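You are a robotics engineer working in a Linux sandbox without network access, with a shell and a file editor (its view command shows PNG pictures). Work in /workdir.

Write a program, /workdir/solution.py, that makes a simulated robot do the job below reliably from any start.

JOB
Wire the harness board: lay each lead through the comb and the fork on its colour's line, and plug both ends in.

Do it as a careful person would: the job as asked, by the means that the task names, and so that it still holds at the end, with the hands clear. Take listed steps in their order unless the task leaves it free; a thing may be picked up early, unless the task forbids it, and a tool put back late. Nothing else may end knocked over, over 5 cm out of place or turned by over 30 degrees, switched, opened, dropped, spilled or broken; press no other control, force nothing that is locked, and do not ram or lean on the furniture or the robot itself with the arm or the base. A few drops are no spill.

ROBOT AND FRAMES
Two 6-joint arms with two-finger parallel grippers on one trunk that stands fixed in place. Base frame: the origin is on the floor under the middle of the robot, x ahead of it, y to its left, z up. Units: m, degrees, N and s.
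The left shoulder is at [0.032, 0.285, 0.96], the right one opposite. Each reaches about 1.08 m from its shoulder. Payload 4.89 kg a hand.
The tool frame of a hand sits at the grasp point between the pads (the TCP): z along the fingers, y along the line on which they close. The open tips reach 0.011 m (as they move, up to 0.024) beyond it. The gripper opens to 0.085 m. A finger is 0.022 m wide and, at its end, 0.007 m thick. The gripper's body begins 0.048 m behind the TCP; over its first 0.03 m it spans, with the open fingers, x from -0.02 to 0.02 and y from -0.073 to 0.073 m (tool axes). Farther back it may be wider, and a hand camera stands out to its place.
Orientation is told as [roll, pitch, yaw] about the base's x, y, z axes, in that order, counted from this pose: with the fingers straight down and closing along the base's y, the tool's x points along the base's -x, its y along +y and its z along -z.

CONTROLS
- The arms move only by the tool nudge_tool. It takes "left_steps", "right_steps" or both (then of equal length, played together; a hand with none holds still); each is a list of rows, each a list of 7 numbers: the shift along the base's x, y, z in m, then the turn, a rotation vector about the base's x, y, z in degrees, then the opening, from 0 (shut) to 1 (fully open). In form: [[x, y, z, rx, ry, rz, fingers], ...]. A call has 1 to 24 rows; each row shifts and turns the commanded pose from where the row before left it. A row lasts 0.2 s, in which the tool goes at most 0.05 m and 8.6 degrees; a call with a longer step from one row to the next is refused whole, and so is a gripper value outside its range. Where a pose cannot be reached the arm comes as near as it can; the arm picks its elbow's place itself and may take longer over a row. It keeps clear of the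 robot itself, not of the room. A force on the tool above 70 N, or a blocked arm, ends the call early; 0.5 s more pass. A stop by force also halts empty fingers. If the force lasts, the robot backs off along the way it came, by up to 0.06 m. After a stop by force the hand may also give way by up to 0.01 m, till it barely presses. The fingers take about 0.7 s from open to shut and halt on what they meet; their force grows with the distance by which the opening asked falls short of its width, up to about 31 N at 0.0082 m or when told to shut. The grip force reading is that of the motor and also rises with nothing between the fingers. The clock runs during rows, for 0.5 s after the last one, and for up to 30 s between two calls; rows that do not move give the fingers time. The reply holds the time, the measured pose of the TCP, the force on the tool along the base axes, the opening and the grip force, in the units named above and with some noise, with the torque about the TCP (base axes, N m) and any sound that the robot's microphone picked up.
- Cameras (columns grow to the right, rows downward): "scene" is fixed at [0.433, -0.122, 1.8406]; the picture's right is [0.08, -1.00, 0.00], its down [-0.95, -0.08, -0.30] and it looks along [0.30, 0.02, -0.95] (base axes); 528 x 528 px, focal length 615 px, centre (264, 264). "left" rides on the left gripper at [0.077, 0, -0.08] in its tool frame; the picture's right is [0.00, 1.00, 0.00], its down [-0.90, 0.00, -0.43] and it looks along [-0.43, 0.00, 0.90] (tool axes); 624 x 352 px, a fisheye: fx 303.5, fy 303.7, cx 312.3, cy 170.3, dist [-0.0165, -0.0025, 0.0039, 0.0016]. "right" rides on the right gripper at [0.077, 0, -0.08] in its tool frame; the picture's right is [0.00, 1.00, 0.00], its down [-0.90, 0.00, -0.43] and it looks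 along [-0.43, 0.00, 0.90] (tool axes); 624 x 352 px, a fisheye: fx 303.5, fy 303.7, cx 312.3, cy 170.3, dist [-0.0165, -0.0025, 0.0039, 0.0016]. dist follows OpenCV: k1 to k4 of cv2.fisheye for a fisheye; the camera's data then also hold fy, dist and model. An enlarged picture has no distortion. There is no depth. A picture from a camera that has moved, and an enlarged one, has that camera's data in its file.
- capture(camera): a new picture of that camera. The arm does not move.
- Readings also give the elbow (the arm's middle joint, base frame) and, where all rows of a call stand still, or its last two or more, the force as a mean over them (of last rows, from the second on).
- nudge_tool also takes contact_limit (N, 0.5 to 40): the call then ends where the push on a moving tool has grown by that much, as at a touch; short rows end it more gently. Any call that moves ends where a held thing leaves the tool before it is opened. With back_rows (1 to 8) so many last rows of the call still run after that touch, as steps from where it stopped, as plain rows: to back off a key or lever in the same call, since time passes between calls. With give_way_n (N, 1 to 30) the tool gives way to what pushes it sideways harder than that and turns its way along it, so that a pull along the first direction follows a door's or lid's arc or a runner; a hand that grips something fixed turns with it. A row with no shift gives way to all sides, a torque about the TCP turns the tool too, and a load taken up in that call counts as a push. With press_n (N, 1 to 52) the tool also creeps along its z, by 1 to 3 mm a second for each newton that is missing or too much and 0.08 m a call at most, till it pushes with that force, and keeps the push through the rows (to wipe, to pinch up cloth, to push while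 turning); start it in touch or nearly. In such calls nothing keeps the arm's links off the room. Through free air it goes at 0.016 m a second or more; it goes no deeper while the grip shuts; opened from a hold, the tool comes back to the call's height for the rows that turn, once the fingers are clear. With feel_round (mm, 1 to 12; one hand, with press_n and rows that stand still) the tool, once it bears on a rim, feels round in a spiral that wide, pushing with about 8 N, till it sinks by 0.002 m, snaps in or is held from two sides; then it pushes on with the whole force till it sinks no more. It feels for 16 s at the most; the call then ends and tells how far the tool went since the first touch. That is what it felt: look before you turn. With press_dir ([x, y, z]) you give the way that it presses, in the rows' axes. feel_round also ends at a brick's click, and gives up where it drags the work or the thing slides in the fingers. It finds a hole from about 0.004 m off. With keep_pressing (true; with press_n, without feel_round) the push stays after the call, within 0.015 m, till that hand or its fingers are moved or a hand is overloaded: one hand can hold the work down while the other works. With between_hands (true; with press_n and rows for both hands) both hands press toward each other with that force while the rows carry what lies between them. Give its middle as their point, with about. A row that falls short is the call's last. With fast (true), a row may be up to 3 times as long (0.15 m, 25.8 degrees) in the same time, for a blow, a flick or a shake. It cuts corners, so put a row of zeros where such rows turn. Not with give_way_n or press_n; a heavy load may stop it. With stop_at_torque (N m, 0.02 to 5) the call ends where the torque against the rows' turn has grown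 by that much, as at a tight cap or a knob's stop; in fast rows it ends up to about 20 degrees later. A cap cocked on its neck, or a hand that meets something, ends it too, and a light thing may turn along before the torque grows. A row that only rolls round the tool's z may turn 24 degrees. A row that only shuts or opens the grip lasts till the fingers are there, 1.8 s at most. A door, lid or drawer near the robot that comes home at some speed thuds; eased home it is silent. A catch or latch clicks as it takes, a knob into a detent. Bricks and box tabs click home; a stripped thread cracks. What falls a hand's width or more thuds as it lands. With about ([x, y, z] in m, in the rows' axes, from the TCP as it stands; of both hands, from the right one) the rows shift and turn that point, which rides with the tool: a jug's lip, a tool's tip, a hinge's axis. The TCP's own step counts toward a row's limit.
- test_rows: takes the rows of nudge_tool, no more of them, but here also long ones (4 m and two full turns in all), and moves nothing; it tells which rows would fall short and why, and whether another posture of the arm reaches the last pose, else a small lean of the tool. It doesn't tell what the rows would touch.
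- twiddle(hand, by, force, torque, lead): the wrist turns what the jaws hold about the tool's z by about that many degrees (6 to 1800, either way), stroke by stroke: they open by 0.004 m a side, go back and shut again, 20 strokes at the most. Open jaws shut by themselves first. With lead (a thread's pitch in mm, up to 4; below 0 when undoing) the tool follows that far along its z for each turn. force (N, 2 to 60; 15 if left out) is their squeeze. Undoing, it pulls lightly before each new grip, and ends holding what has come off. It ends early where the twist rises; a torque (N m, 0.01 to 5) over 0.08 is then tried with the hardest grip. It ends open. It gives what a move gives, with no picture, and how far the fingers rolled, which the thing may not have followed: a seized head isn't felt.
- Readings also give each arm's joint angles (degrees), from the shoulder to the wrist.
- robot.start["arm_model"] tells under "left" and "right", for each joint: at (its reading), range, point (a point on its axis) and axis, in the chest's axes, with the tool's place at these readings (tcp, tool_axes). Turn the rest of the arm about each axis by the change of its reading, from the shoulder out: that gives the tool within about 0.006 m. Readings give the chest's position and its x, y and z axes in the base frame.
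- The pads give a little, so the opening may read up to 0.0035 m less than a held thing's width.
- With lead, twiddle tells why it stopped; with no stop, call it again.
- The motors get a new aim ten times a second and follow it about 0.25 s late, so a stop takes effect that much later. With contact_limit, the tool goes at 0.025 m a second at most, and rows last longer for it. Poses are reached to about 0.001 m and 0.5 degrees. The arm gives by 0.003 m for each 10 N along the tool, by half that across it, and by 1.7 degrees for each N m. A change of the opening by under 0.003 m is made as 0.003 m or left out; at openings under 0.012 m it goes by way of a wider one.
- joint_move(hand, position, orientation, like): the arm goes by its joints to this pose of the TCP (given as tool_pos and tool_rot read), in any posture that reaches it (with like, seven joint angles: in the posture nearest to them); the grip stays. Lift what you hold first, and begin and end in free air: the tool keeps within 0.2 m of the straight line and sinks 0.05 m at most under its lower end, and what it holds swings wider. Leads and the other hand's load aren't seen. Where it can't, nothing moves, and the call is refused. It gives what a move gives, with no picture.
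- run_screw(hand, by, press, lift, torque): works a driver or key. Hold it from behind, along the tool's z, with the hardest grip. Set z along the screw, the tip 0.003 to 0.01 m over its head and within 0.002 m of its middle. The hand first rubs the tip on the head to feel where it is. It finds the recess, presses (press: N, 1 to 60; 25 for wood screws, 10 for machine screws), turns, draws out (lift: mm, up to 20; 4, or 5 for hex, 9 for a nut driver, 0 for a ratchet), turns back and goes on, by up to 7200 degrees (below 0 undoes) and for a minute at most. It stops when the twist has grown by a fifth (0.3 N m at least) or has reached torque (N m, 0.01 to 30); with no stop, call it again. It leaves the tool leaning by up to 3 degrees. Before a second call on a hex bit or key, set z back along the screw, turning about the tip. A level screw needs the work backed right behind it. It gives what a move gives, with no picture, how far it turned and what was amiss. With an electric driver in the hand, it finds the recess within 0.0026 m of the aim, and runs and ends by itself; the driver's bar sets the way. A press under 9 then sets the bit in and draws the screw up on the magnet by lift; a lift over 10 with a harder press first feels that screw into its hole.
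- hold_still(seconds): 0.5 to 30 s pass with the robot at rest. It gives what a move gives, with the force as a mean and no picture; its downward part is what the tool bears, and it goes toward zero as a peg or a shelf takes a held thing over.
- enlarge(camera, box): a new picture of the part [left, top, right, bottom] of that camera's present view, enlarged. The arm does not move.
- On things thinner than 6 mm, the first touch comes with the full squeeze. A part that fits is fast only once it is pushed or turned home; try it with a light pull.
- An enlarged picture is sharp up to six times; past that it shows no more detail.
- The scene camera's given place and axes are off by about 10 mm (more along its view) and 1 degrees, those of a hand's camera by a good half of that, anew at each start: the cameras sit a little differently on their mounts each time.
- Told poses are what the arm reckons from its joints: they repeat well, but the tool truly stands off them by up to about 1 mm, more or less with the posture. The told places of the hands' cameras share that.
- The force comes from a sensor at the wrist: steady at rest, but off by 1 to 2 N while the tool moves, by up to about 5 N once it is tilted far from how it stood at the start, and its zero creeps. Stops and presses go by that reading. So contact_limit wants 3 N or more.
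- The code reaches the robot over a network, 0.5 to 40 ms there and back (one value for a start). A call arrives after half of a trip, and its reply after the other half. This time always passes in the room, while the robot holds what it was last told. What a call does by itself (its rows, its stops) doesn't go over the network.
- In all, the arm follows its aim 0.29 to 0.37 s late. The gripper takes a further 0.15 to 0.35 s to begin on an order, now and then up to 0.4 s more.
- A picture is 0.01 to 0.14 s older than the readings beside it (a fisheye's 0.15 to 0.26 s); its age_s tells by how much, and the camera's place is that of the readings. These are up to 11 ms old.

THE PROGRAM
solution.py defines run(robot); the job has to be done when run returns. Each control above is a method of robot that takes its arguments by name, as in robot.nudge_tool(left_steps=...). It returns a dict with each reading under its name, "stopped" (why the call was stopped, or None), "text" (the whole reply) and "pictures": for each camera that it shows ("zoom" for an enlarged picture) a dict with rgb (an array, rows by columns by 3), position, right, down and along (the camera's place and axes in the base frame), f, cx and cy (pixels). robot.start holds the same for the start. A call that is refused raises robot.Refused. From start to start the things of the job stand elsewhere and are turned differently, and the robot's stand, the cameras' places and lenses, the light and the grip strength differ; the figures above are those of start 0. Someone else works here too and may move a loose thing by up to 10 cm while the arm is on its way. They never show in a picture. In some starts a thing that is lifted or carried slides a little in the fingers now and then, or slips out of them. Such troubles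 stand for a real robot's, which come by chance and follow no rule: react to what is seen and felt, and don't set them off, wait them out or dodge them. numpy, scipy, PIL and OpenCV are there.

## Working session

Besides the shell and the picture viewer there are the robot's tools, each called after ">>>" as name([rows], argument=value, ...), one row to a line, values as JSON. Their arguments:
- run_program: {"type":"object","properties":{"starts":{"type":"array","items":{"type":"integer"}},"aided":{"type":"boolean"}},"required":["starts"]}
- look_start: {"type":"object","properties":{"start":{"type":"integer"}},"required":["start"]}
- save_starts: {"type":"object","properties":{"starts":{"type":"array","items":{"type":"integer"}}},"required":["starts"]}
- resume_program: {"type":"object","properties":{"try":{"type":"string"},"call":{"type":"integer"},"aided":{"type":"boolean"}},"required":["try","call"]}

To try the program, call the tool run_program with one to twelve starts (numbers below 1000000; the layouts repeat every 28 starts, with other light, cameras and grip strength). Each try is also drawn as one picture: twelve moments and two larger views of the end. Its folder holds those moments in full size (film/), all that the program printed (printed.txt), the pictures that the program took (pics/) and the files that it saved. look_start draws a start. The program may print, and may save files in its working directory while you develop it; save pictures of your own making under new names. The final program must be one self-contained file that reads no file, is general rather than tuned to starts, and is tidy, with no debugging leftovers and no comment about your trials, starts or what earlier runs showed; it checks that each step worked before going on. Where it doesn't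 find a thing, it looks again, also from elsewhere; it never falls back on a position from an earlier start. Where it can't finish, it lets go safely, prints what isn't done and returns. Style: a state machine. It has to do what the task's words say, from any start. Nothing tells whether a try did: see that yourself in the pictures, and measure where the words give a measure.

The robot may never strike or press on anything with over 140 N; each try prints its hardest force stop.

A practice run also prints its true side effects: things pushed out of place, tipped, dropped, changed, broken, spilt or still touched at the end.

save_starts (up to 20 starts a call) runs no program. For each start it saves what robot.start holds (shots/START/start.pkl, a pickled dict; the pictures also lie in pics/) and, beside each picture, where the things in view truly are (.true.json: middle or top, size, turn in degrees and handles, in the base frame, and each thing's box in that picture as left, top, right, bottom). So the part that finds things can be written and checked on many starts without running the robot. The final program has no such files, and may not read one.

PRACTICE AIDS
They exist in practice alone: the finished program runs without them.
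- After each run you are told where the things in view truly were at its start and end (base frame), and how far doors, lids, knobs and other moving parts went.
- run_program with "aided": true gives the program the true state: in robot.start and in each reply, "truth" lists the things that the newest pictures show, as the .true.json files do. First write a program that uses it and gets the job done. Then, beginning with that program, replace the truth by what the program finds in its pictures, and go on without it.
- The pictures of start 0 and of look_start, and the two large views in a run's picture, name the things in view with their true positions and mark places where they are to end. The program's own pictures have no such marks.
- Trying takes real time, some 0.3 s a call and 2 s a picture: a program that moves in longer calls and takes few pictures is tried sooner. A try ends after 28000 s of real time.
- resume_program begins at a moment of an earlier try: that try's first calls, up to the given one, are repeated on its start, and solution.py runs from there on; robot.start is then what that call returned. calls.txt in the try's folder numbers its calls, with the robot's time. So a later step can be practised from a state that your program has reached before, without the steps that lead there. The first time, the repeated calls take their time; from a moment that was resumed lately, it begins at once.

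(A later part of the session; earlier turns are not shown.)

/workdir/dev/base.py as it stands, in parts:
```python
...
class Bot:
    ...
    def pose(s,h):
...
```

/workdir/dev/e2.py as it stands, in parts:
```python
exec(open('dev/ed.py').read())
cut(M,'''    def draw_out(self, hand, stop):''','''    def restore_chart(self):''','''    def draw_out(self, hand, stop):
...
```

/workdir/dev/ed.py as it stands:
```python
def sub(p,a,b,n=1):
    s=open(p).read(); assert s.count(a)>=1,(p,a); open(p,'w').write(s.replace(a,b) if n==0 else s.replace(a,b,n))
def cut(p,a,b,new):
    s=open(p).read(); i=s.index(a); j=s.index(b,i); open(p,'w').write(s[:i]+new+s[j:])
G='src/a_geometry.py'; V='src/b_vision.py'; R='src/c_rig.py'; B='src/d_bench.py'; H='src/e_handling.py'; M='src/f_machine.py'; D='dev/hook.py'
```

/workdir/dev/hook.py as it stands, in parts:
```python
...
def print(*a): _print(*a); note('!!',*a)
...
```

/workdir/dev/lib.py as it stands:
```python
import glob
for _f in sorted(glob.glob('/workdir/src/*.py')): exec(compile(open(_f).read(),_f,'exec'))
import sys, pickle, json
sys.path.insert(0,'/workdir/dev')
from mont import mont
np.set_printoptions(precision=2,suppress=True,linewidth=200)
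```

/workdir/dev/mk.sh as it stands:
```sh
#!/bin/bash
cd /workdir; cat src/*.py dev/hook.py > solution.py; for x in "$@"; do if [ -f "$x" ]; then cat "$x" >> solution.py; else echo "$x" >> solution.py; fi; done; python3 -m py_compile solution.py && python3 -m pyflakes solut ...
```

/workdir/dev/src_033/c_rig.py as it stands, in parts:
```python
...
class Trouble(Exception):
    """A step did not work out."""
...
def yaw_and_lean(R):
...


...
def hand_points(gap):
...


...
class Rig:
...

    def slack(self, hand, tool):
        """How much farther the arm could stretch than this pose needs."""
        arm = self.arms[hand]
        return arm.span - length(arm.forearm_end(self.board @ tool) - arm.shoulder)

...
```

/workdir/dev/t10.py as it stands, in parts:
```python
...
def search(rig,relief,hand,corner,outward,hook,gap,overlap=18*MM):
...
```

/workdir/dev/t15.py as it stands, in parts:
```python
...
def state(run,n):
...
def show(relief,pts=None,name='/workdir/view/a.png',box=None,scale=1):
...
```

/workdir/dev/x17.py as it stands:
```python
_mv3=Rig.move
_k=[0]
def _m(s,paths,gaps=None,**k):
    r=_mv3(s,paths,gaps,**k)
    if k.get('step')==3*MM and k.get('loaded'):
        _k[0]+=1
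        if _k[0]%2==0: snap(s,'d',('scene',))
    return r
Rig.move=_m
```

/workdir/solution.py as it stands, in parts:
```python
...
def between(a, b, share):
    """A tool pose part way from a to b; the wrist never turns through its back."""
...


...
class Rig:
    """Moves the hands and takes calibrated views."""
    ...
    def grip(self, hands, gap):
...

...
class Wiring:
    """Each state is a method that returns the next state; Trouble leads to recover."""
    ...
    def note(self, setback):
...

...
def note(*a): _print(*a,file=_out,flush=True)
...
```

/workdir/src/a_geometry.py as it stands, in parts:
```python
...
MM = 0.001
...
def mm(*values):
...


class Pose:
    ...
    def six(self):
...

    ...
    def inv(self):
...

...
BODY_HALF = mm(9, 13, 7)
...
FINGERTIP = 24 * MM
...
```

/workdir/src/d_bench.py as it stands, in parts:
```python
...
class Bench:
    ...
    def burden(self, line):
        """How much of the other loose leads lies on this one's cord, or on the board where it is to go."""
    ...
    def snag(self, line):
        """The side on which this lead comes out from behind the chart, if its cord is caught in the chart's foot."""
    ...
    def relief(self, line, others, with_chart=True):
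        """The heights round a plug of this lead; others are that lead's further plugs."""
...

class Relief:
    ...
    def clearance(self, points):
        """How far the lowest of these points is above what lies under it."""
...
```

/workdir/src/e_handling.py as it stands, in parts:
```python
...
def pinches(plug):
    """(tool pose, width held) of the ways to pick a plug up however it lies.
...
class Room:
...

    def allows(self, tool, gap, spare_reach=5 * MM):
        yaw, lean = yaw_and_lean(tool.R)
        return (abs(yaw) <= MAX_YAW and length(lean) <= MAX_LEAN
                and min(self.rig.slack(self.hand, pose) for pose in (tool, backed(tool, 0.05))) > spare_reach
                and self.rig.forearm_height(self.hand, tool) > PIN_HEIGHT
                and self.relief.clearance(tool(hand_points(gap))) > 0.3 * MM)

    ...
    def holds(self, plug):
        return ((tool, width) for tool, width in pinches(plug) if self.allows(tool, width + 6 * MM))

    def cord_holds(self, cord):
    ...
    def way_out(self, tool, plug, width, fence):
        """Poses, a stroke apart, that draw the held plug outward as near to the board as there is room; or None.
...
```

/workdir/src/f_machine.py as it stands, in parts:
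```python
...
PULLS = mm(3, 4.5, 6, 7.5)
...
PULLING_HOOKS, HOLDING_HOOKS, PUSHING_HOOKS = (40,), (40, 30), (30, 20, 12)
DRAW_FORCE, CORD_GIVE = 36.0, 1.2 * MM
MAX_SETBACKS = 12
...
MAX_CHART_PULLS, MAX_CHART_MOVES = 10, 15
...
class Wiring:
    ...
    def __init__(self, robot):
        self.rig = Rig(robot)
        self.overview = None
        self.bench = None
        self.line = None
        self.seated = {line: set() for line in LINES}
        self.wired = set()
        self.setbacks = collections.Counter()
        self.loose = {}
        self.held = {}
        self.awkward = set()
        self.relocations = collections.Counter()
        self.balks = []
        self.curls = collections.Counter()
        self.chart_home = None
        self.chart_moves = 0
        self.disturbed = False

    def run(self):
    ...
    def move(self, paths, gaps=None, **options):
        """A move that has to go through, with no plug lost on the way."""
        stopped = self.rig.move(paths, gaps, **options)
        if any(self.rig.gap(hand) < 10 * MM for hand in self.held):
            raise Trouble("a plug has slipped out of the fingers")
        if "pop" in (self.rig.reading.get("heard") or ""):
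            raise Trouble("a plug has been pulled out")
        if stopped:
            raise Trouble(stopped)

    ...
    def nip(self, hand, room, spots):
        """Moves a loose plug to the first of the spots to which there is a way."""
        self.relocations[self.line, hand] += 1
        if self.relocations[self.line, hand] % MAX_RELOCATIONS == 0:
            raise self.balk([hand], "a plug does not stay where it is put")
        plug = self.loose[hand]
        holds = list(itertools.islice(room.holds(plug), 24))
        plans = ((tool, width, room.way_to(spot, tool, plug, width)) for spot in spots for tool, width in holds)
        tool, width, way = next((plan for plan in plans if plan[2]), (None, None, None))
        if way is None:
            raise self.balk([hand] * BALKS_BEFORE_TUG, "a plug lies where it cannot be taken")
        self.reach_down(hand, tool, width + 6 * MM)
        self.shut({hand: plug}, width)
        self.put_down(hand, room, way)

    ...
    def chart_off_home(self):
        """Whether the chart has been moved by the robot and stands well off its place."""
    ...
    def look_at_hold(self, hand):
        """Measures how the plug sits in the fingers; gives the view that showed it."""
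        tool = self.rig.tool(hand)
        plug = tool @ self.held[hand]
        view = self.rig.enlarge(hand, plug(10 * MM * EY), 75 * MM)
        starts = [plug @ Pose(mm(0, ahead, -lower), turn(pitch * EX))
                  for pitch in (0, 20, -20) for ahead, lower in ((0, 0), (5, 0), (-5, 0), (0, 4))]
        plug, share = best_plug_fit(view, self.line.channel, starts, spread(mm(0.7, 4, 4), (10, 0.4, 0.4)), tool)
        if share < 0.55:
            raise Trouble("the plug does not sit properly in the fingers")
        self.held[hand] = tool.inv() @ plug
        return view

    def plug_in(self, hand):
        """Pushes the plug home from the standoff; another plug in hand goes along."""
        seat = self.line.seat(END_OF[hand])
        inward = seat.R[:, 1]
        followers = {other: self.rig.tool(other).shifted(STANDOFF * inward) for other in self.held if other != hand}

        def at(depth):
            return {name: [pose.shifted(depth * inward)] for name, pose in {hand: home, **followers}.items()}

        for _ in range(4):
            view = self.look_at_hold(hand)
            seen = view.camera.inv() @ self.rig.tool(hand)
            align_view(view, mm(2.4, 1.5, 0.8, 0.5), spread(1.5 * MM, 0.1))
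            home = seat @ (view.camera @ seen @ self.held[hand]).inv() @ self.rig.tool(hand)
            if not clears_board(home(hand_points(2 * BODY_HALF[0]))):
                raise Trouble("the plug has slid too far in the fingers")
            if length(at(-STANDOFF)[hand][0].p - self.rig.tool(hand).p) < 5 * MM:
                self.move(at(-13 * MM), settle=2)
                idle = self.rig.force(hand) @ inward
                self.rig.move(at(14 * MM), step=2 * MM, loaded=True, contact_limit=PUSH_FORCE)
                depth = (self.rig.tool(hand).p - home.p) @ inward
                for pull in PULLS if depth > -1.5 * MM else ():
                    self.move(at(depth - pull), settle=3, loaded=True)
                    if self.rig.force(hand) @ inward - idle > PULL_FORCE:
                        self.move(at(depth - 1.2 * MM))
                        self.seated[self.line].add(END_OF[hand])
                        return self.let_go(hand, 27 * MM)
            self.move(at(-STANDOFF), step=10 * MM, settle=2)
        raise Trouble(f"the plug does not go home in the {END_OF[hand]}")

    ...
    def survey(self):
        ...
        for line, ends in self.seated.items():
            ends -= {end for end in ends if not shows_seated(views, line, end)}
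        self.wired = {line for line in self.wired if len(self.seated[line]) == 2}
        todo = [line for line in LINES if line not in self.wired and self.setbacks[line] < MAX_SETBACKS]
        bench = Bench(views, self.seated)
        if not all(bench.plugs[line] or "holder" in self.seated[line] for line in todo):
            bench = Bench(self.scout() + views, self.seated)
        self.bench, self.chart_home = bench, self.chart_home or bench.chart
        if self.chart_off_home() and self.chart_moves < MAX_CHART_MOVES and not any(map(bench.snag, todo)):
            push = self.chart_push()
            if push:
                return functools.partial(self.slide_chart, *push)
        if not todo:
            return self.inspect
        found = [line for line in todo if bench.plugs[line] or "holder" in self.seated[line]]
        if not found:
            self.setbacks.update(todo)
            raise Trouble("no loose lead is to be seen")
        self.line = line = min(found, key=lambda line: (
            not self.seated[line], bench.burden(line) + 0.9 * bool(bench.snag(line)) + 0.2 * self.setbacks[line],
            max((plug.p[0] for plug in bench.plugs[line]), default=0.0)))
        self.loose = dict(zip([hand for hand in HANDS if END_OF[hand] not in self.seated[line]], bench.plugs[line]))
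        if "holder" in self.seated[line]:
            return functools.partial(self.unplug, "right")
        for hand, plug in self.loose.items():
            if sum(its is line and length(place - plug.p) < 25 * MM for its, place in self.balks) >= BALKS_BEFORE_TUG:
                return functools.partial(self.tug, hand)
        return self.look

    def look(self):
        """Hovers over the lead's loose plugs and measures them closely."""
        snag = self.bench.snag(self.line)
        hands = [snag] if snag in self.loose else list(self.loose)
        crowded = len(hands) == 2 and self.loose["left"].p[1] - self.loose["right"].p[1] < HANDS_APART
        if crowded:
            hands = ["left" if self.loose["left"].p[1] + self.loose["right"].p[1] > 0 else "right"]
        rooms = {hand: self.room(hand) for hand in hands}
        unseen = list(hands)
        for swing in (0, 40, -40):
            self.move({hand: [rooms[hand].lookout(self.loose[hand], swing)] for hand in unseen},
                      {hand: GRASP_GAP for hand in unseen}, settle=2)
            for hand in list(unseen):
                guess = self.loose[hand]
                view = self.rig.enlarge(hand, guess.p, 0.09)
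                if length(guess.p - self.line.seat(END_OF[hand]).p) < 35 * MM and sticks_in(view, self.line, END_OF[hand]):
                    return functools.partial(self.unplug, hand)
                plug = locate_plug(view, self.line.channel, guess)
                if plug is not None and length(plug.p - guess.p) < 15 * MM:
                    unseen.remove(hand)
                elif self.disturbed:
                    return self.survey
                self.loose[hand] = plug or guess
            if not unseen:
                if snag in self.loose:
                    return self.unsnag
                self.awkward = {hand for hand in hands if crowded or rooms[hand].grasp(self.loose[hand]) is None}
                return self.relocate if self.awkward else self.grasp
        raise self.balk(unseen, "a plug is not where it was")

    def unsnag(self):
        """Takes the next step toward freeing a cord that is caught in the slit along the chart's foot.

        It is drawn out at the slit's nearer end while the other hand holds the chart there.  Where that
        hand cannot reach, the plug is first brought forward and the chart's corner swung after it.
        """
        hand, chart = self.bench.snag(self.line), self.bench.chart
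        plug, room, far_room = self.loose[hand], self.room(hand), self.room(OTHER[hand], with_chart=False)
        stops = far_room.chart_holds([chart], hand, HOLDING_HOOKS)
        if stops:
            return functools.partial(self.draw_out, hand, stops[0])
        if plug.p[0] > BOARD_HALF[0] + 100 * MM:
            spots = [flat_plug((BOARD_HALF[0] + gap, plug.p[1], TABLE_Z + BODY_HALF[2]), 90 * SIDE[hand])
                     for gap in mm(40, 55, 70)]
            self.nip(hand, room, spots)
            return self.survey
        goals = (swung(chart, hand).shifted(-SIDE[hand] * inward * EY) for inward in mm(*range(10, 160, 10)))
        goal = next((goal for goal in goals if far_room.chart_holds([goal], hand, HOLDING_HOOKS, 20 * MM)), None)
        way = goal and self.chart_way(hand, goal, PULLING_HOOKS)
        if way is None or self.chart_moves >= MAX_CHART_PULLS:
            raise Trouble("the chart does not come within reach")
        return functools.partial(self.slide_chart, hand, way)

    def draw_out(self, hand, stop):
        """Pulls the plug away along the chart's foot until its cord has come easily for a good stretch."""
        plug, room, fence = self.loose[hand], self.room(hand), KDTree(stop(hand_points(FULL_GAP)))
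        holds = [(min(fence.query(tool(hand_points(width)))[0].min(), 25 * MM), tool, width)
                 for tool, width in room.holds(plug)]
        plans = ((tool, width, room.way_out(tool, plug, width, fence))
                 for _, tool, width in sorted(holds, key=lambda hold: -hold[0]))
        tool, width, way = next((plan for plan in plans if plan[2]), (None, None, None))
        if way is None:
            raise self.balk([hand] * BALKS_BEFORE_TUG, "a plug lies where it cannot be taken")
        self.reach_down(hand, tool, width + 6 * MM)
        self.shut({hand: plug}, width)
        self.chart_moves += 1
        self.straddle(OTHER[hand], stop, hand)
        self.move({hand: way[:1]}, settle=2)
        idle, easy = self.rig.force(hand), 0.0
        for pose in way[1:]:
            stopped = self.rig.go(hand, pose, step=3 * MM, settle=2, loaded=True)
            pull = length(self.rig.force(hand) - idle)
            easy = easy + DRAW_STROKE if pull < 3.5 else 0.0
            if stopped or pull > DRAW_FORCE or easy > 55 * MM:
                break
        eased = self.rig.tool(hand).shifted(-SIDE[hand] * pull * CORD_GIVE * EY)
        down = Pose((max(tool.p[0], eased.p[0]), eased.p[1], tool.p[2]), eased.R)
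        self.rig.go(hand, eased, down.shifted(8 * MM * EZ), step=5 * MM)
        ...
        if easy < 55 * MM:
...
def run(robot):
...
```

View /workdir/view/a.png

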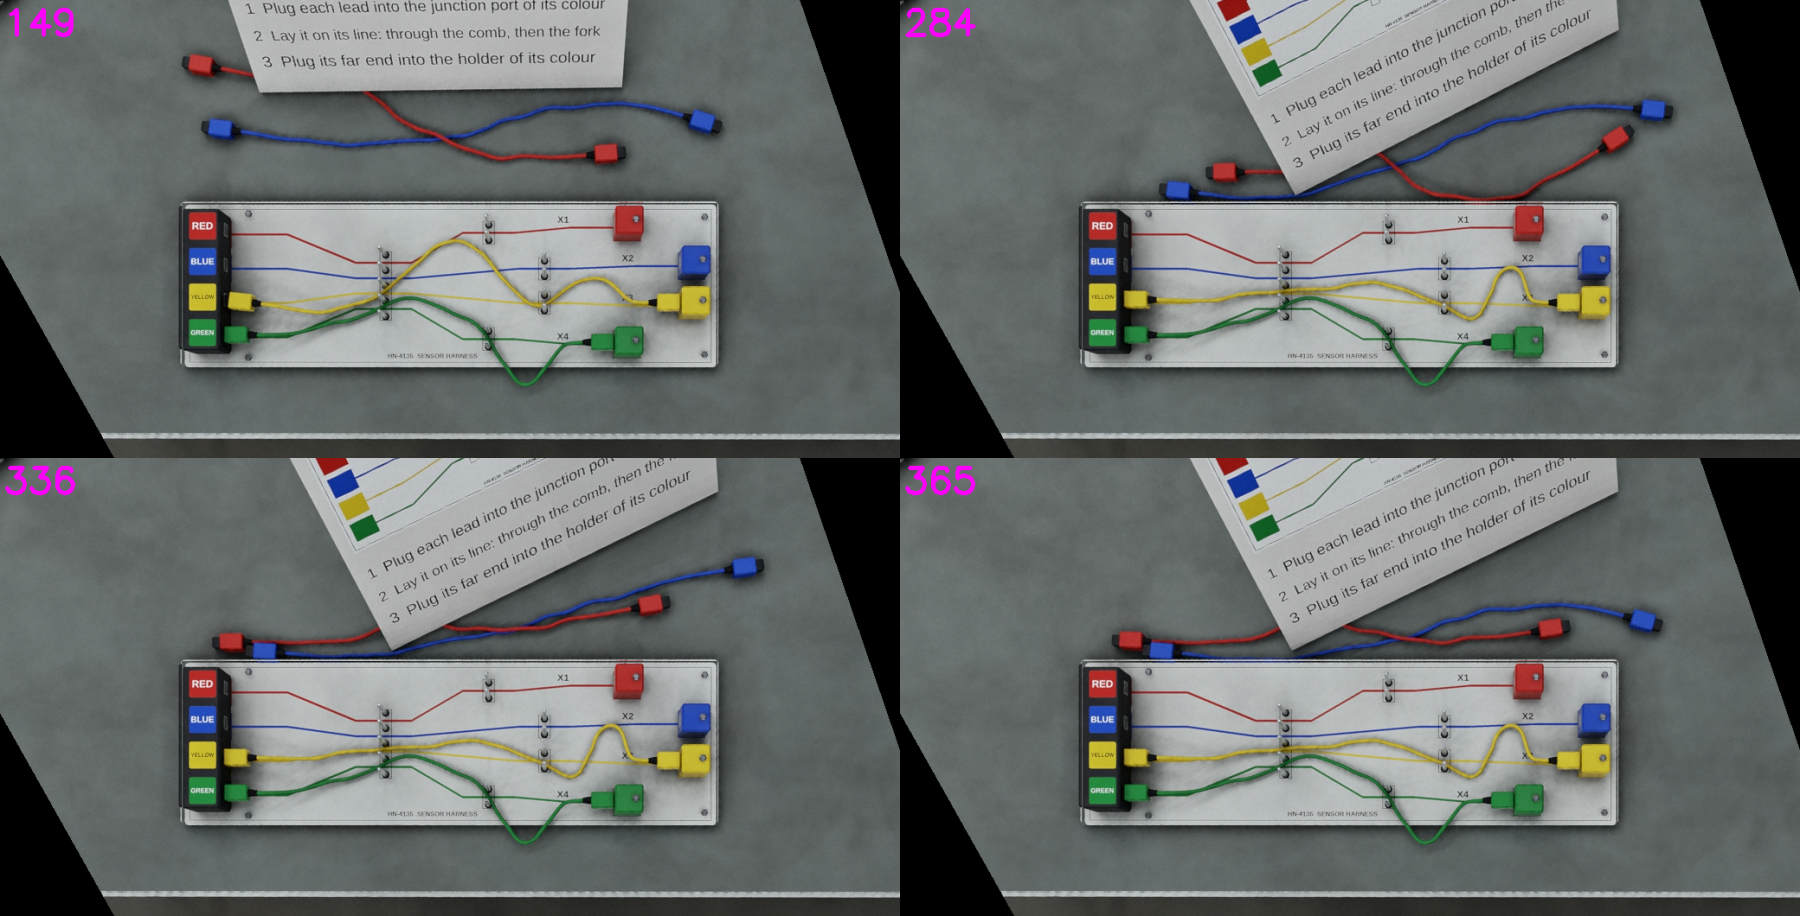

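View /workdir/view/b.png

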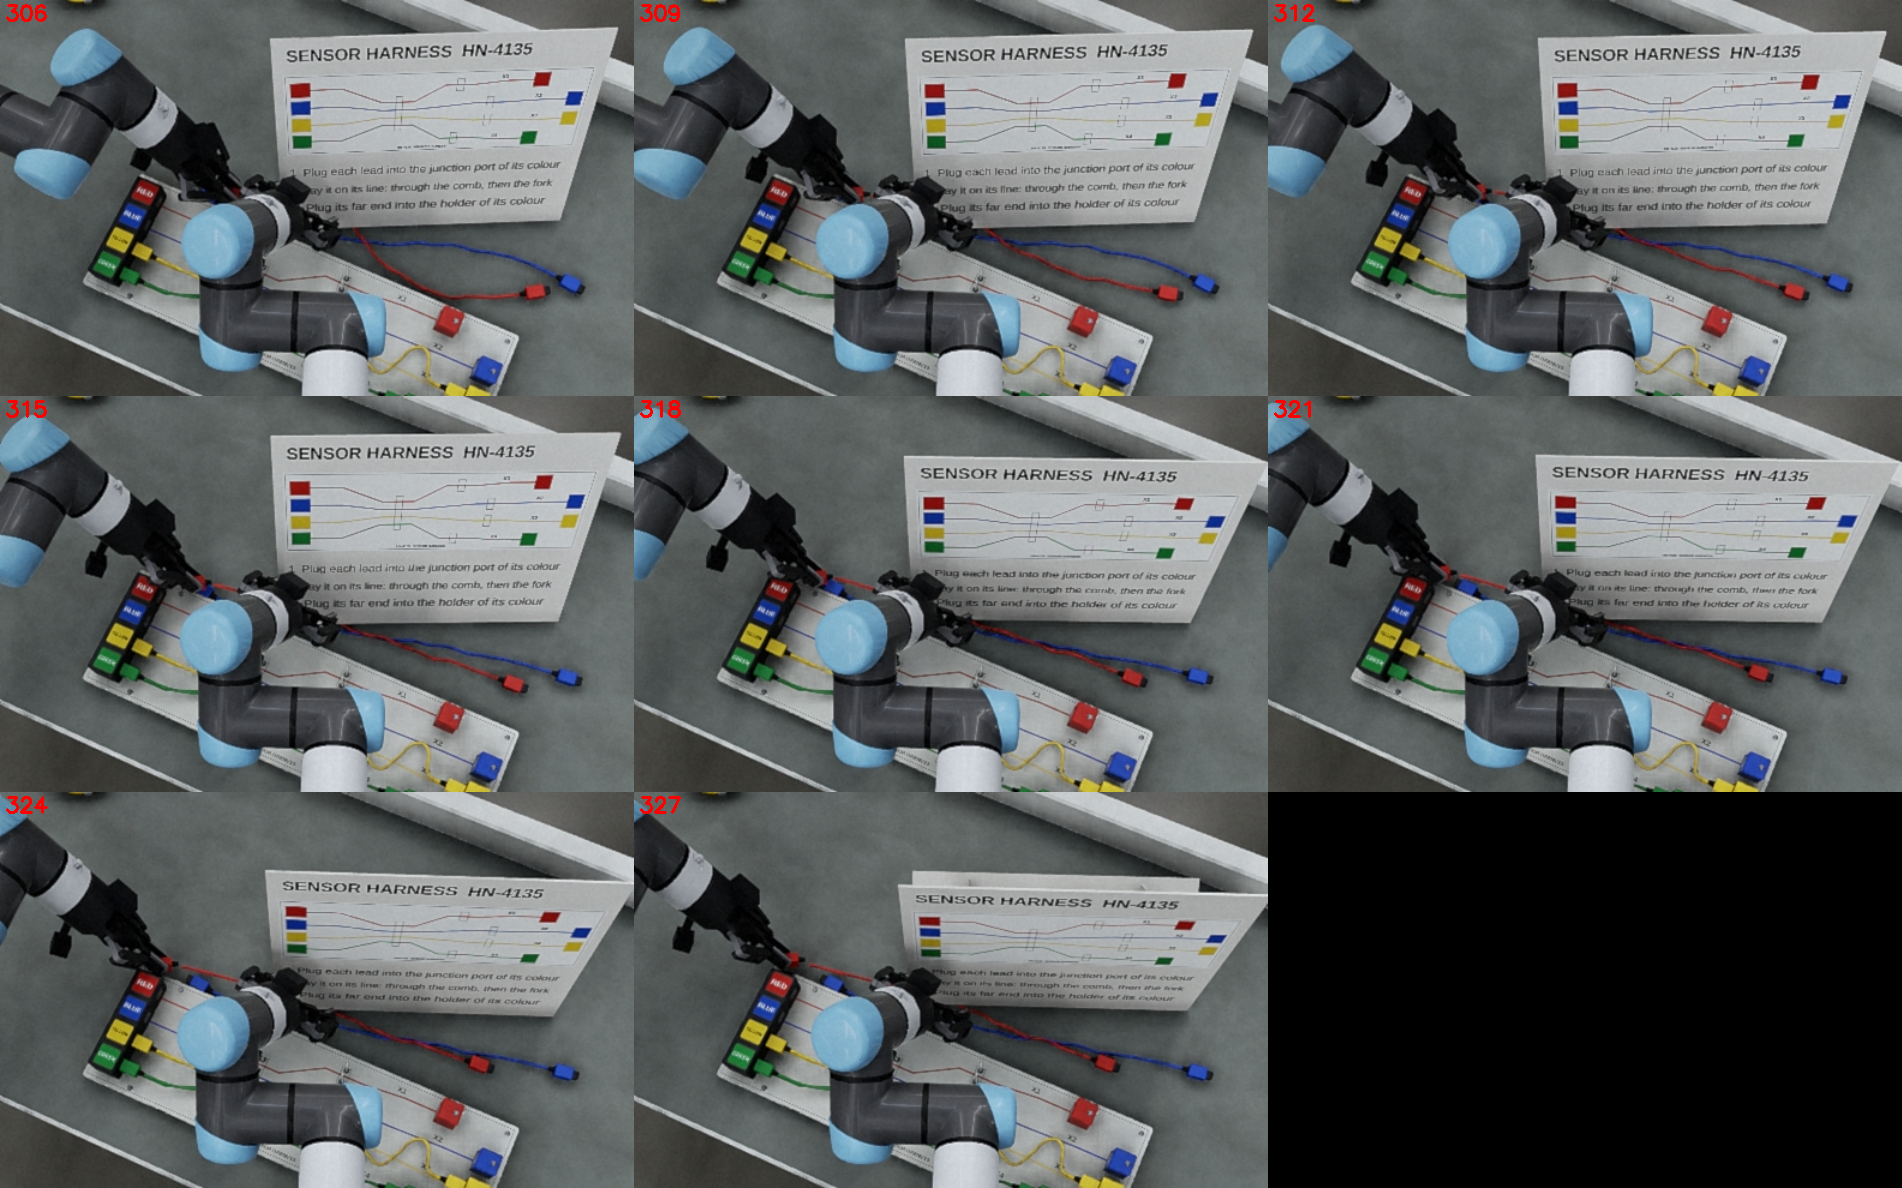

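```bash
cd /workdir && grep -A75 "n109 t136 look" runs/036_start31/out.txt | cut -c1-215 | sed 's/err \[[^]]*\]//g' | head -64; cat > dev/t21.py <<'EOF'
exec(open('/workdir/dev/t15.py').read().split("if __name__")[0])
w=state(sys.argv[1],int(sys.argv[2])); hand=w.bench.snag(w.line)
room=w.room(hand); plug=w.loose[hand]; print(six(plug) if 0 else plug.six()*[1e3,1e3,1e3,1,1,1])
print(len(list(room.holds(plug))))
rows=[]
for tool,width in pinches(plug):
    y,l=yaw_and_lean(tool.R)
    if abs(y)<=135 and w.rig.slack(hand,tool)>0.005: rows.append((room.relief.clearance(tool(hand_points(width+6*MM)))*1e3,width*1e3,y,*l[:2],tool))
rows.sort(key=lambda r:-r[0])
for r in rows[:8]: print(np.array(r[:5]))
show(room.relief,rows[0][5](hand_points(rows[0][1]/1e3+.006)),box=plug.p,scale=5)
EOF
python3 dev/t21.py 036_start31 377
```

```text
== n109 t136 look yellow
       mv n110 l [ 81.7 226.2  92. ]  F [-0.3  0.1  0.1] gap 24.8 r [ 143.3 -330.7   80.4]  F [-0.1  0.9  0.1] gap 24.1
     best_plug_fit n111 [ 82.2 224.8   7.6  -0.8   0.5   5.5] share 0.93
     best_plug_fit n112 [ 145.1 -330.3   -4.6    0.3    1.4 -177.5] share 0.90
== n112 t142 grasp yellow
       mv n113 l [ 82.3 221.   41.6]  F [-0.4  0.3  0.4] gap 24.8 r [ 144.9 -326.9   28.8]  F [0.4 0.3 0.7] gap 24.1
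       mv n114 l [ 82.6 220.7  25. ]  F [-0.7  0.1  0.2] gap 24.8 r [ 144.3 -326.1   13.5]  F [0.8 0.3 0.6] gap 24.1
       mv n115 l [ 82.7 220.7  25.5]  F [ 0.2 -0.   0.9] gap 18.2 r [ 144.6 -327.    13.6]  F [0.4 0.3 0.7] gap 18.2
       mv n116 l [ 82.5 220.8  70. ]  F [-0.2  0.1 -0.3] gap 18.2 r [ 144.8 -325.9   57.9]  F [ 0.1  0.6 -0.1] gap 18.2
== n116 t149 carry yellow
     best_plug_fit n117 [  0.1   1.9 -31.1  14.5   0.4  -0. ] share 0.66
     best_plug_fit n118 [ -0.4   3.7 -18.8  -0.2   0.1   0.1] share 0.92
       mv n119 l [ 13.9 226.6 160.5]  F [-0.6  0.4 -0.6] gap 18.2 r [  78.9 -323.8  149.1]  F [0.7 0.3 0. ] gap 18.2
       mv n120 l [-20.1 223.5  50.9]  F [-0.9  0.  -0. ] gap 18.2 r [  13.1 -239.6  325.4]  F [ 0.8  0.7 -1.2] gap 18.2
== n120 t158 plug_junction yellow
     best_plug_fit n121 [  0.9   2.4 -31.4  14.7   0.2  -0. ] share 0.63
       mv n122 l [-20.1 233.1  50.8]  F [-0.7 -0.2 -0.3] gap 18.2 r [  12.9 -228.2  325.3]  F [ 1.1  0.2 -1.4] gap 18.2
     n123 stopped in row 14 (left hand): the force on the tool changed by as much as was asked; the  | None
       mv n123 l [-20.2 247.1  52.3]  F [-2.   0.7 -0. ] gap 18.2 r [  13.6 -204.6  325.3]  F [ 0.9  1.  -1.8] gap 18.2
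       mv n124 l [-20.  244.3  51.8]  F [-0.8  2.8  2.9] gap 18.2 r [  12.5 -218.8  325.3]  F [ 0.5  1.2 -1. ] gap 18.2
       mv n125 l [-20.  244.5  51.8]  F [-0.7 -1.6  3.5] gap 18.2 r [  12.3 -216.5  325.3]  F [ 1.3  1.3 -1.8] gap 18.2
       mv n126 l [-19.9 244.4  51.8]  F [-0.7  0.4 -0.6] gap 27.7
       mv n127 l [-20.3 251.2  83.2]  F [-0.6  0.8 -0.4] gap 27.7
== n127 t168 lay_comb yellow
     best_plug_fit n128 [ -0.5   4.3 -19.5   0.1   0.   -0.1] share 0.84
       mv n129 l [-14.5 147.4 149.5]  F [-0.3  0.7 -0.7] gap 27.7 r [  14.1 -227.5  303.3]  F [ 0.9  1.  -0.9] gap 18.2
     cord_offset n130 ch2 y75 0.4
       mv n131 l [-14.6 147.3 148.3]  F [-0.2  0.4 -0.4] gap 27.7 r [  14.6 -267.1  205.2]  F [ 0.6  0.7 -1.1] gap 18.2
     cord_offset n132 ch2 y75 0.0
== n132 t173 lay_fork yellow
       mv n133 l [-13.5   3.3 149.5]  F [-0.8  0.4 -0.2] gap 27.7 r [ -30.1 -274.3  178.7]  F [ 0.8  0.5 -1.5] gap 18.2
     cord_offset n134 ch2 y-110 -3.2
       mv n135 l [-12.8   3.7 148.4]  F [-0.9  0.5 -0. ] gap 27.7 r [ -25.3 -284.5  126.7]  F [ 0.1  0.7 -0.4] gap 18.2
     cord_offset n136 ch2 y-110 -3.3
== n136 t178 lay_slack yellow
       mv n138 r [ -22.9 -223.2   40.1]  F [0.4 0.4 0.1] gap 18.2
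       mv n139 l [ 30.6 148.5 149.1]  F [-0.9  0.5 -0.6] gap 27.7
       mv n141 l [-59.3 147.9 148.7]  F [-0.3  0.1 -0.2] gap 27.7
     cord_offset n140 ch2 y75 2.7
     cord_offset n142 ch2 y75 2.4
     cord_offset n140 ch2 y75 2.4
     cord_offset n142 ch2 y75 2.4
     cord_offset n140 ch2 y-110 -3.0
     cord_offset n142 ch2 y-110 -3.1
     cord_offset n140 ch2 y-110 -3.2
     cord_offset n142 ch2 y-110 -3.3
== n142 t188 plug_holder yellow
     best_plug_fit n143 [ -0.4   3.8 -18.9  -0.1  -0.1  -0.1] share 0.81
       mv n144 r [ -23.4 -235.    37.6]  F [ 0.5 -0.   0. ] gap 18.2
     n145 stopped in row 14 (right hand): the force on the tool changed by as much as was asked; the | snap
       mv n145 r [ -23.1 -249.7   38.1]  F [ 0.4  1.7 -0.4] gap 18.2
       mv n146 r [ -22.9 -248.7   37.7]  F [ 0.4 -3.7  0.1] gap 18.2
       mv n147 r [ -22.9 -248.7   37.7]  F [ 1.4 -2.   1. ] gap 18.2
       mv n148 r [ -22.9 -248.7   37.7]  F [0.3 0.2 1.1] gap 26.7
       mv n149 r [ -23.2 -248.1   84.7]  F [ 0.2 -0.   0.2] gap 26.7
== n149 t198 survey yellow
       mv n150 l [-448.   549.4  298.1]  F [-0.6  0.2 -0.3] gap 24.4 r [-448.  -448.9  298.5]  F [0.3 0.9 0.3] gap 24.1
   bench {'red': ([[254, 287, 81], [151, -181, -87]], 0.6), 'blue': ([[180, 264, 81], [188, -292, -108]], 1.6), 'yellow': ([[-20, 238, 84]], 0.0)} chart [228.   10.    1.1] ['red']
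== n159 t202 unplug yellow
       mv n160 r [ -23.9 -248.1   53.3]  F [0.1 0.2 1.1] gap 24.1
       mv n161 r [ -22.3 -247.8   38. ]  F [ 0.3 -0.1  0.9] gap 24.1
       mv n162 r [ -22.7 -247.6   38. ]  F [-1.9  0.7  0.8] gap 18.2
     n163  | pop
       mv n163 r [ -22.4 -222.7   37.5]  F [ 0.4 -0.8  0.2] gap 18.2
[118.22 250.62  -2.75  -1.87   3.22  -0.78]
0
[-0.88 26.   -0.61 -1.97 -6.98]
[ -0.89  26.    -0.49  -2.03 -13.98]
[-0.94 26.   -0.73 -1.89  0.02]
[-0.94 26.   -0.73 -1.89  0.02]
[-0.94 26.   -0.73 -1.89  0.02]
[-0.94 26.   -0.73 -1.89  0.02]
[-0.94 26.   -0.73 -1.89  0.02]
[ -1.08  26.    -0.37  -2.07 -20.98]
```

View /workdir/view/a.png

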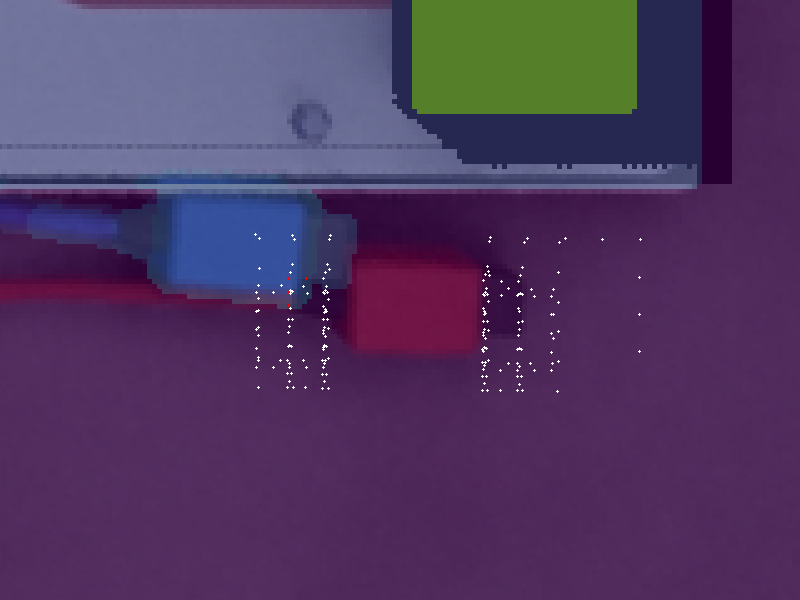

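```bash
cd /workdir && cat > dev/st1.py <<'EOF'
import glob,re,numpy as np,collections
c=collections.Counter(); odd=[]
for f in sorted(glob.glob('/workdir/runs/0[2-9]*/out.txt')):
    L=open(f).read().split('\n'); run=f.split('/')[-2]
    if int(run[:3])<int(__import__('sys').argv[1]): continue
    st=None; fit=None
    for i,l in enumerate(L):
        if l.startswith('== '): st=l.split()[3]
        if st in('plug_junction','plug_holder'):
            m=re.search(r'best_plug_fit n(\d+) \[(.*)\] share (.*)',l)
            if m: fit=(np.array(m.group(2).split(),float),float(m.group(3)))
            if re.match(r'\s+n\d+ ',l):
                h=l.split('|')[-1].strip(); stop='force' in l
                slid=abs(fit[0][2]+19)>4 or abs(fit[0][3])>6 or abs(fit[0][1]-4)>4
                c[st,h,stop,slid]+=1
                if slid or h!='snap': odd.append((run,l.split()[0],st[5:],h,fit[0][1:4].round(),fit[1]))
for k,v in sorted(c.items()): print(k,v)
for o in odd: print(*o)
EOF
python3 dev/st1.py 22
```

```text
('plug_holder', 'None', True, np.True_) 1
('plug_holder', 'snap', False, np.False_) 1
('plug_holder', 'snap', False, np.True_) 1
('plug_holder', 'snap', True, np.False_) 136
('plug_holder', 'snap', True, np.True_) 3
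('plug_junction', 'None', True, np.True_) 1
('plug_junction', 'snap', False, np.False_) 1
('plug_junction', 'snap', False, np.True_) 1
('plug_junction', 'snap', True, np.False_) 147
('plug_junction', 'snap', True, np.True_) 2
023_start15 n183 holder snap [  4. -23.   4.] 0.92
024_start9 n172 holder snap [  4. -20.  11.] 0.97
028_start32 n416 holder snap [  4. -22.  17.] 0.95
028_start38 n505 junction snap [  4. -22.   8.] 0.9
028_start5 n205 holder None [  4. -20.   7.] 0.79
032_start58 n82 holder snap [  2. -26.  13.] 0.97
036_start31 n123 junction None [  2. -31.  15.] 0.63
036_start5 n90 junction snap [  2. -23.   7.] 0.98
036_start52 n172 junction snap [  4. -22.  17.] 0.89
```

```bash
cd /workdir && python3 - <<'EOF'
exec(open('dev/ed.py').read())
sub(R,'''    def slack(self, hand, tool):''','''    def heard(self, sound):
        return sound in (self.reading.get("heard") or "")

    def slack(self, hand, tool):''')
sub(M,'''if "pop" in (self.rig.reading.get("heard") or ""):''','''if self.rig.heard("pop"):''')
sub(M,'''for pull in PULLS if depth > -1.5 * MM else ():''','''for pull in PULLS if self.rig.heard("snap") else ():''')
sub(M,'''"""Pushes the plug home from the standoff; another plug in hand goes along."""''','''"""Pushes the plug in from the standoff till it snaps home and bears a light pull; another plug in hand goes along."""''')
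sub(M,'''        self.held[hand] = tool.inv() @ plug
        return view
''','''        self.held[hand] = tool.inv() @ plug
        if self.held[hand].p[2] > FINGERTIP + 4 * MM:
            raise Trouble("the plug has slid to the fingertips")
        return view
''')
sub(M,'''        self.chart_home = None
''','''        self.caught = set()
        self.chart_home = None
''')
sub(M,'''        if self.chart_off_home() and self.chart_moves < MAX_CHART_MOVES and not any(map(bench.snag, todo)):
''','''        self.caught = {line for line in todo if bench.snag(line) and (line in self.caught or not self.chart_moves)}
        if self.chart_off_home() and self.chart_moves < MAX_CHART_MOVES and not self.caught:
''')
sub(M,'''            not self.seated[line], bench.burden(line) + 0.9 * bool(bench.snag(line)) + 0.2 * self.setbacks[line],
''','''            not self.seated[line],
            bench.burden(line) + 0.2 * self.setbacks[line] + (line in self.caught) * (-0.9 if self.chart_moves else 0.9),
''')
sub(M,'''        snag = self.bench.snag(self.line)
        hands = [snag]''','''        snag = self.line in self.caught and self.bench.snag(self.line)
        hands = [snag]''')
sub(M,'''            self.nip(hand, room, spots)
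            return self.survey
''','''            self.chart_moves += 1
            self.nip(hand, room, spots)
            return self.survey
''')
sub(H,'''    def allows(self, tool, gap, spare_reach=5 * MM):''','''    def allows(self, tool, gap, spare_reach=5 * MM, spare_height=0.3 * MM):''')
sub(H,'''self.relief.clearance(tool(hand_points(gap))) > 0.3 * MM)''','''self.relief.clearance(tool(hand_points(gap))) > spare_height)''')
sub(H,'''        return ((tool, width) for tool, width in pinches(plug) if self.allows(tool, width + 6 * MM))
''','''        """The ways to pick the plug up that have room, else those that only graze something."""
        ways = pinches(plug)
        for spare in mm(0.3, -2):
            free = [(tool, width) for tool, width in ways if self.allows(tool, width + 6 * MM, spare_height=spare)]
            if free:
                break
        return free
''')
sub(M,'holds = list(itertools.islice(room.holds(plug), 24))','holds = room.holds(plug)[:24]')
sub(M,'''        """Pulls the plug away along the chart's foot until its cord has come easily for a good stretch."""
''','''        """Pulls the plug away along the chart's foot until its cord has come easily for a good stretch.

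        A grip on the flanks bears less; it is given up once the plug is far enough out to be taken lengthwise.
        """
''')
sub(M,'''        holds = [(min(fence.query(tool(hand_points(width)))[0].min(), 25 * MM), tool, width)
                 for tool, width in room.holds(plug)]
        plans = ((tool, width, room.way_out(tool, plug, width, fence))
                 for _, tool, width in sorted(holds, key=lambda hold: -hold[0]))
''','''        holds = sorted(room.holds(plug), reverse=True, key=lambda hold: (
            min(fence.query(hold[0](hand_points(hold[1])))[0].min(), 25 * MM), hold[1]))
        plans = ((tool, width, room.way_out(tool, plug, width, fence)) for tool, width in holds)
''')
sub(M,'''            if stopped or pull > DRAW_FORCE or easy > 55 * MM:
''','''            regrip = width < 2 * BODY_HALF[1] and abs(pose.p[1] - tool.p[1]) > 70 * MM
            if stopped or pull > (FLANK_FORCE if regrip else DRAW_FORCE) or easy > 55 * MM:
''')
sub(M,'DRAW_FORCE, CORD_GIVE = 36.0, 1.2 * MM','DRAW_FORCE, FLANK_FORCE, CORD_GIVE = 36.0, 19.5, 1.2 * MM')
EOF
python3 - <<'EOF'
exec(open('/workdir/dev/t15.py').read())
import time
w=state('036_start31',377); room=w.room('left'); t=time.time(); h=room.holds(w.loose['left']); print(len(h),time.time()-t)
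EOF
```

```text
10 0.10947012901306152
```

```bash
cd /workdir && cat > dev/st2.py <<'EOF'
import glob,re,numpy as np,ast
for f in sorted(glob.glob('/workdir/runs/0*/out.txt')):
    run=f.split('/')[-2]; prev=None; touched=set(); pc=None; chartm=False
    for l in open(f):
        if l.startswith('== '):
            p=l.split()
            if len(p)>4 and p[3] not in('survey','look','recover'): touched.add(p[4])
            if p[3] in('unsnag','slide_chart','restore_chart'): chartm=True
        if l.startswith('!!') and 'moved' in l and run[4:] not in('start3','start5'): print(run,l.strip())
        m=re.match(r'\s+bench (\{.*\})(.*)',l)
        if m:
            try: d=ast.literal_eval(m.group(1))
            except Exception: continue
            c=re.search(r'chart \[(.*?)\]',m.group(2)); c=c and np.array(c.group(1).split(),float)
            if c is not None and pc is not None and not chartm and np.abs(c-pc).max()>12: print(run,'chart',pc,c)
            pc=c
            if prev:
                for k in d:
                    if k in prev and k not in touched:
                        a,b=[np.array(x[k][0] if isinstance(x[k],tuple) else x[k]) for x in (prev,d)]
                        if a.shape==b.shape==(2,3) and np.abs(a-b)[:,:2].max(axis=1).min()>15: print(run,k,a.tolist(),b.tolist(),touched)
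            prev=d; touched=set()
EOF
python3 dev/st2.py | cut -c1-200 | head -40; grep -l "left the tool" runs/0*/out.txt | tr '\n' ' '
```

```text
017_start13 !! yellow: the lead has moved
017_start22 !! blue: the lead has moved
018_start1 !! red: the lead has been moved
018_start1 !! red: the lead has been moved
018_start1 !! red: the lead has been moved
018_start1 !! red: the lead has been moved
036_start3 blue [[123, 265, 87], [190, -289, -99]] [[108, 210, 84], [199, -341, -96]] {'red'}
036_start3 blue [[108, 210, 84], [199, -341, -96]] [[125, 250, 84], [144, -316, -87]] {'red'}
036_start31 blue [[123, 260, 87], [189, -292, -99]] [[108, 198, 84], [202, -351, -96]] {'red'}
runs/015_start0/out.txt runs/016_start3/out.txt runs/017_start13/out.txt runs/018_start1/out.txt runs/018_start10/out.txt runs/018_start13/out.txt runs/024_start21/out.txt runs/024_start9/out.txt runs/026_start5/out.txt runs/028_start3/out.txt runs/028_start5/out.txt runs/031_start3/out.txt runs/032_start24/out.txt runs/032_start5/out.txt runs/036_start31/out.txt 
```

```bash
cd /workdir && cat > dev/x18.py <<'EOF'
import random as _rnd
_W=[]; _slips=[0]; P_SLIP=0.05; N_SLIP=3
_wi=Wiring.__init__
def _init(s,robot):
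    _wi(s,robot); _W.append(s); _rnd.seed(int(robot.start['pictures']['scene']['rgb'].astype(int).sum())+SEED)
Wiring.__init__=_init
_mv4=Rig.move; _busy=[False]; _snag=[False]
def _m4(s,paths,gaps=None,**k):
    w=_W[0]; _snag[0]|=bool(w.caught)
    hands=[h for h in w.held if h in paths and s.tool(h).p[2]>0.03]
    if _busy[0] or _snag[0] or not hands or _slips[0]>=N_SLIP or k.get('loaded') or gaps or _rnd.random()>P_SLIP: return _mv4(s,paths,gaps,**k)
    _slips[0]+=1; h=_rnd.choice(hands); _busy[0]=True
    share=_rnd.random(); i=_rnd.randrange(len(paths[h]))
    part={n:p[:i]+[between(p[i-1] if i else s.tool(n),p[i],share)] for n,p in paths.items()}
    r=_mv4(s,part,None,**k)
    note('!! INJECT slip',h,s.tool(h).p*1e3)
    s.grip([h],0.03); s.grip([h],0.0); _busy[0]=False
    return 'the held thing left the tool'
Rig.move=_m4
EOF
bash dev/mk.sh dev/x17.py dev/x18.py "SEED=0" "ABORT=14" "TMAX=1500"; python3 -c "import ast;ast.parse(open('solution.py').read())"
```

```text
(no output)
```

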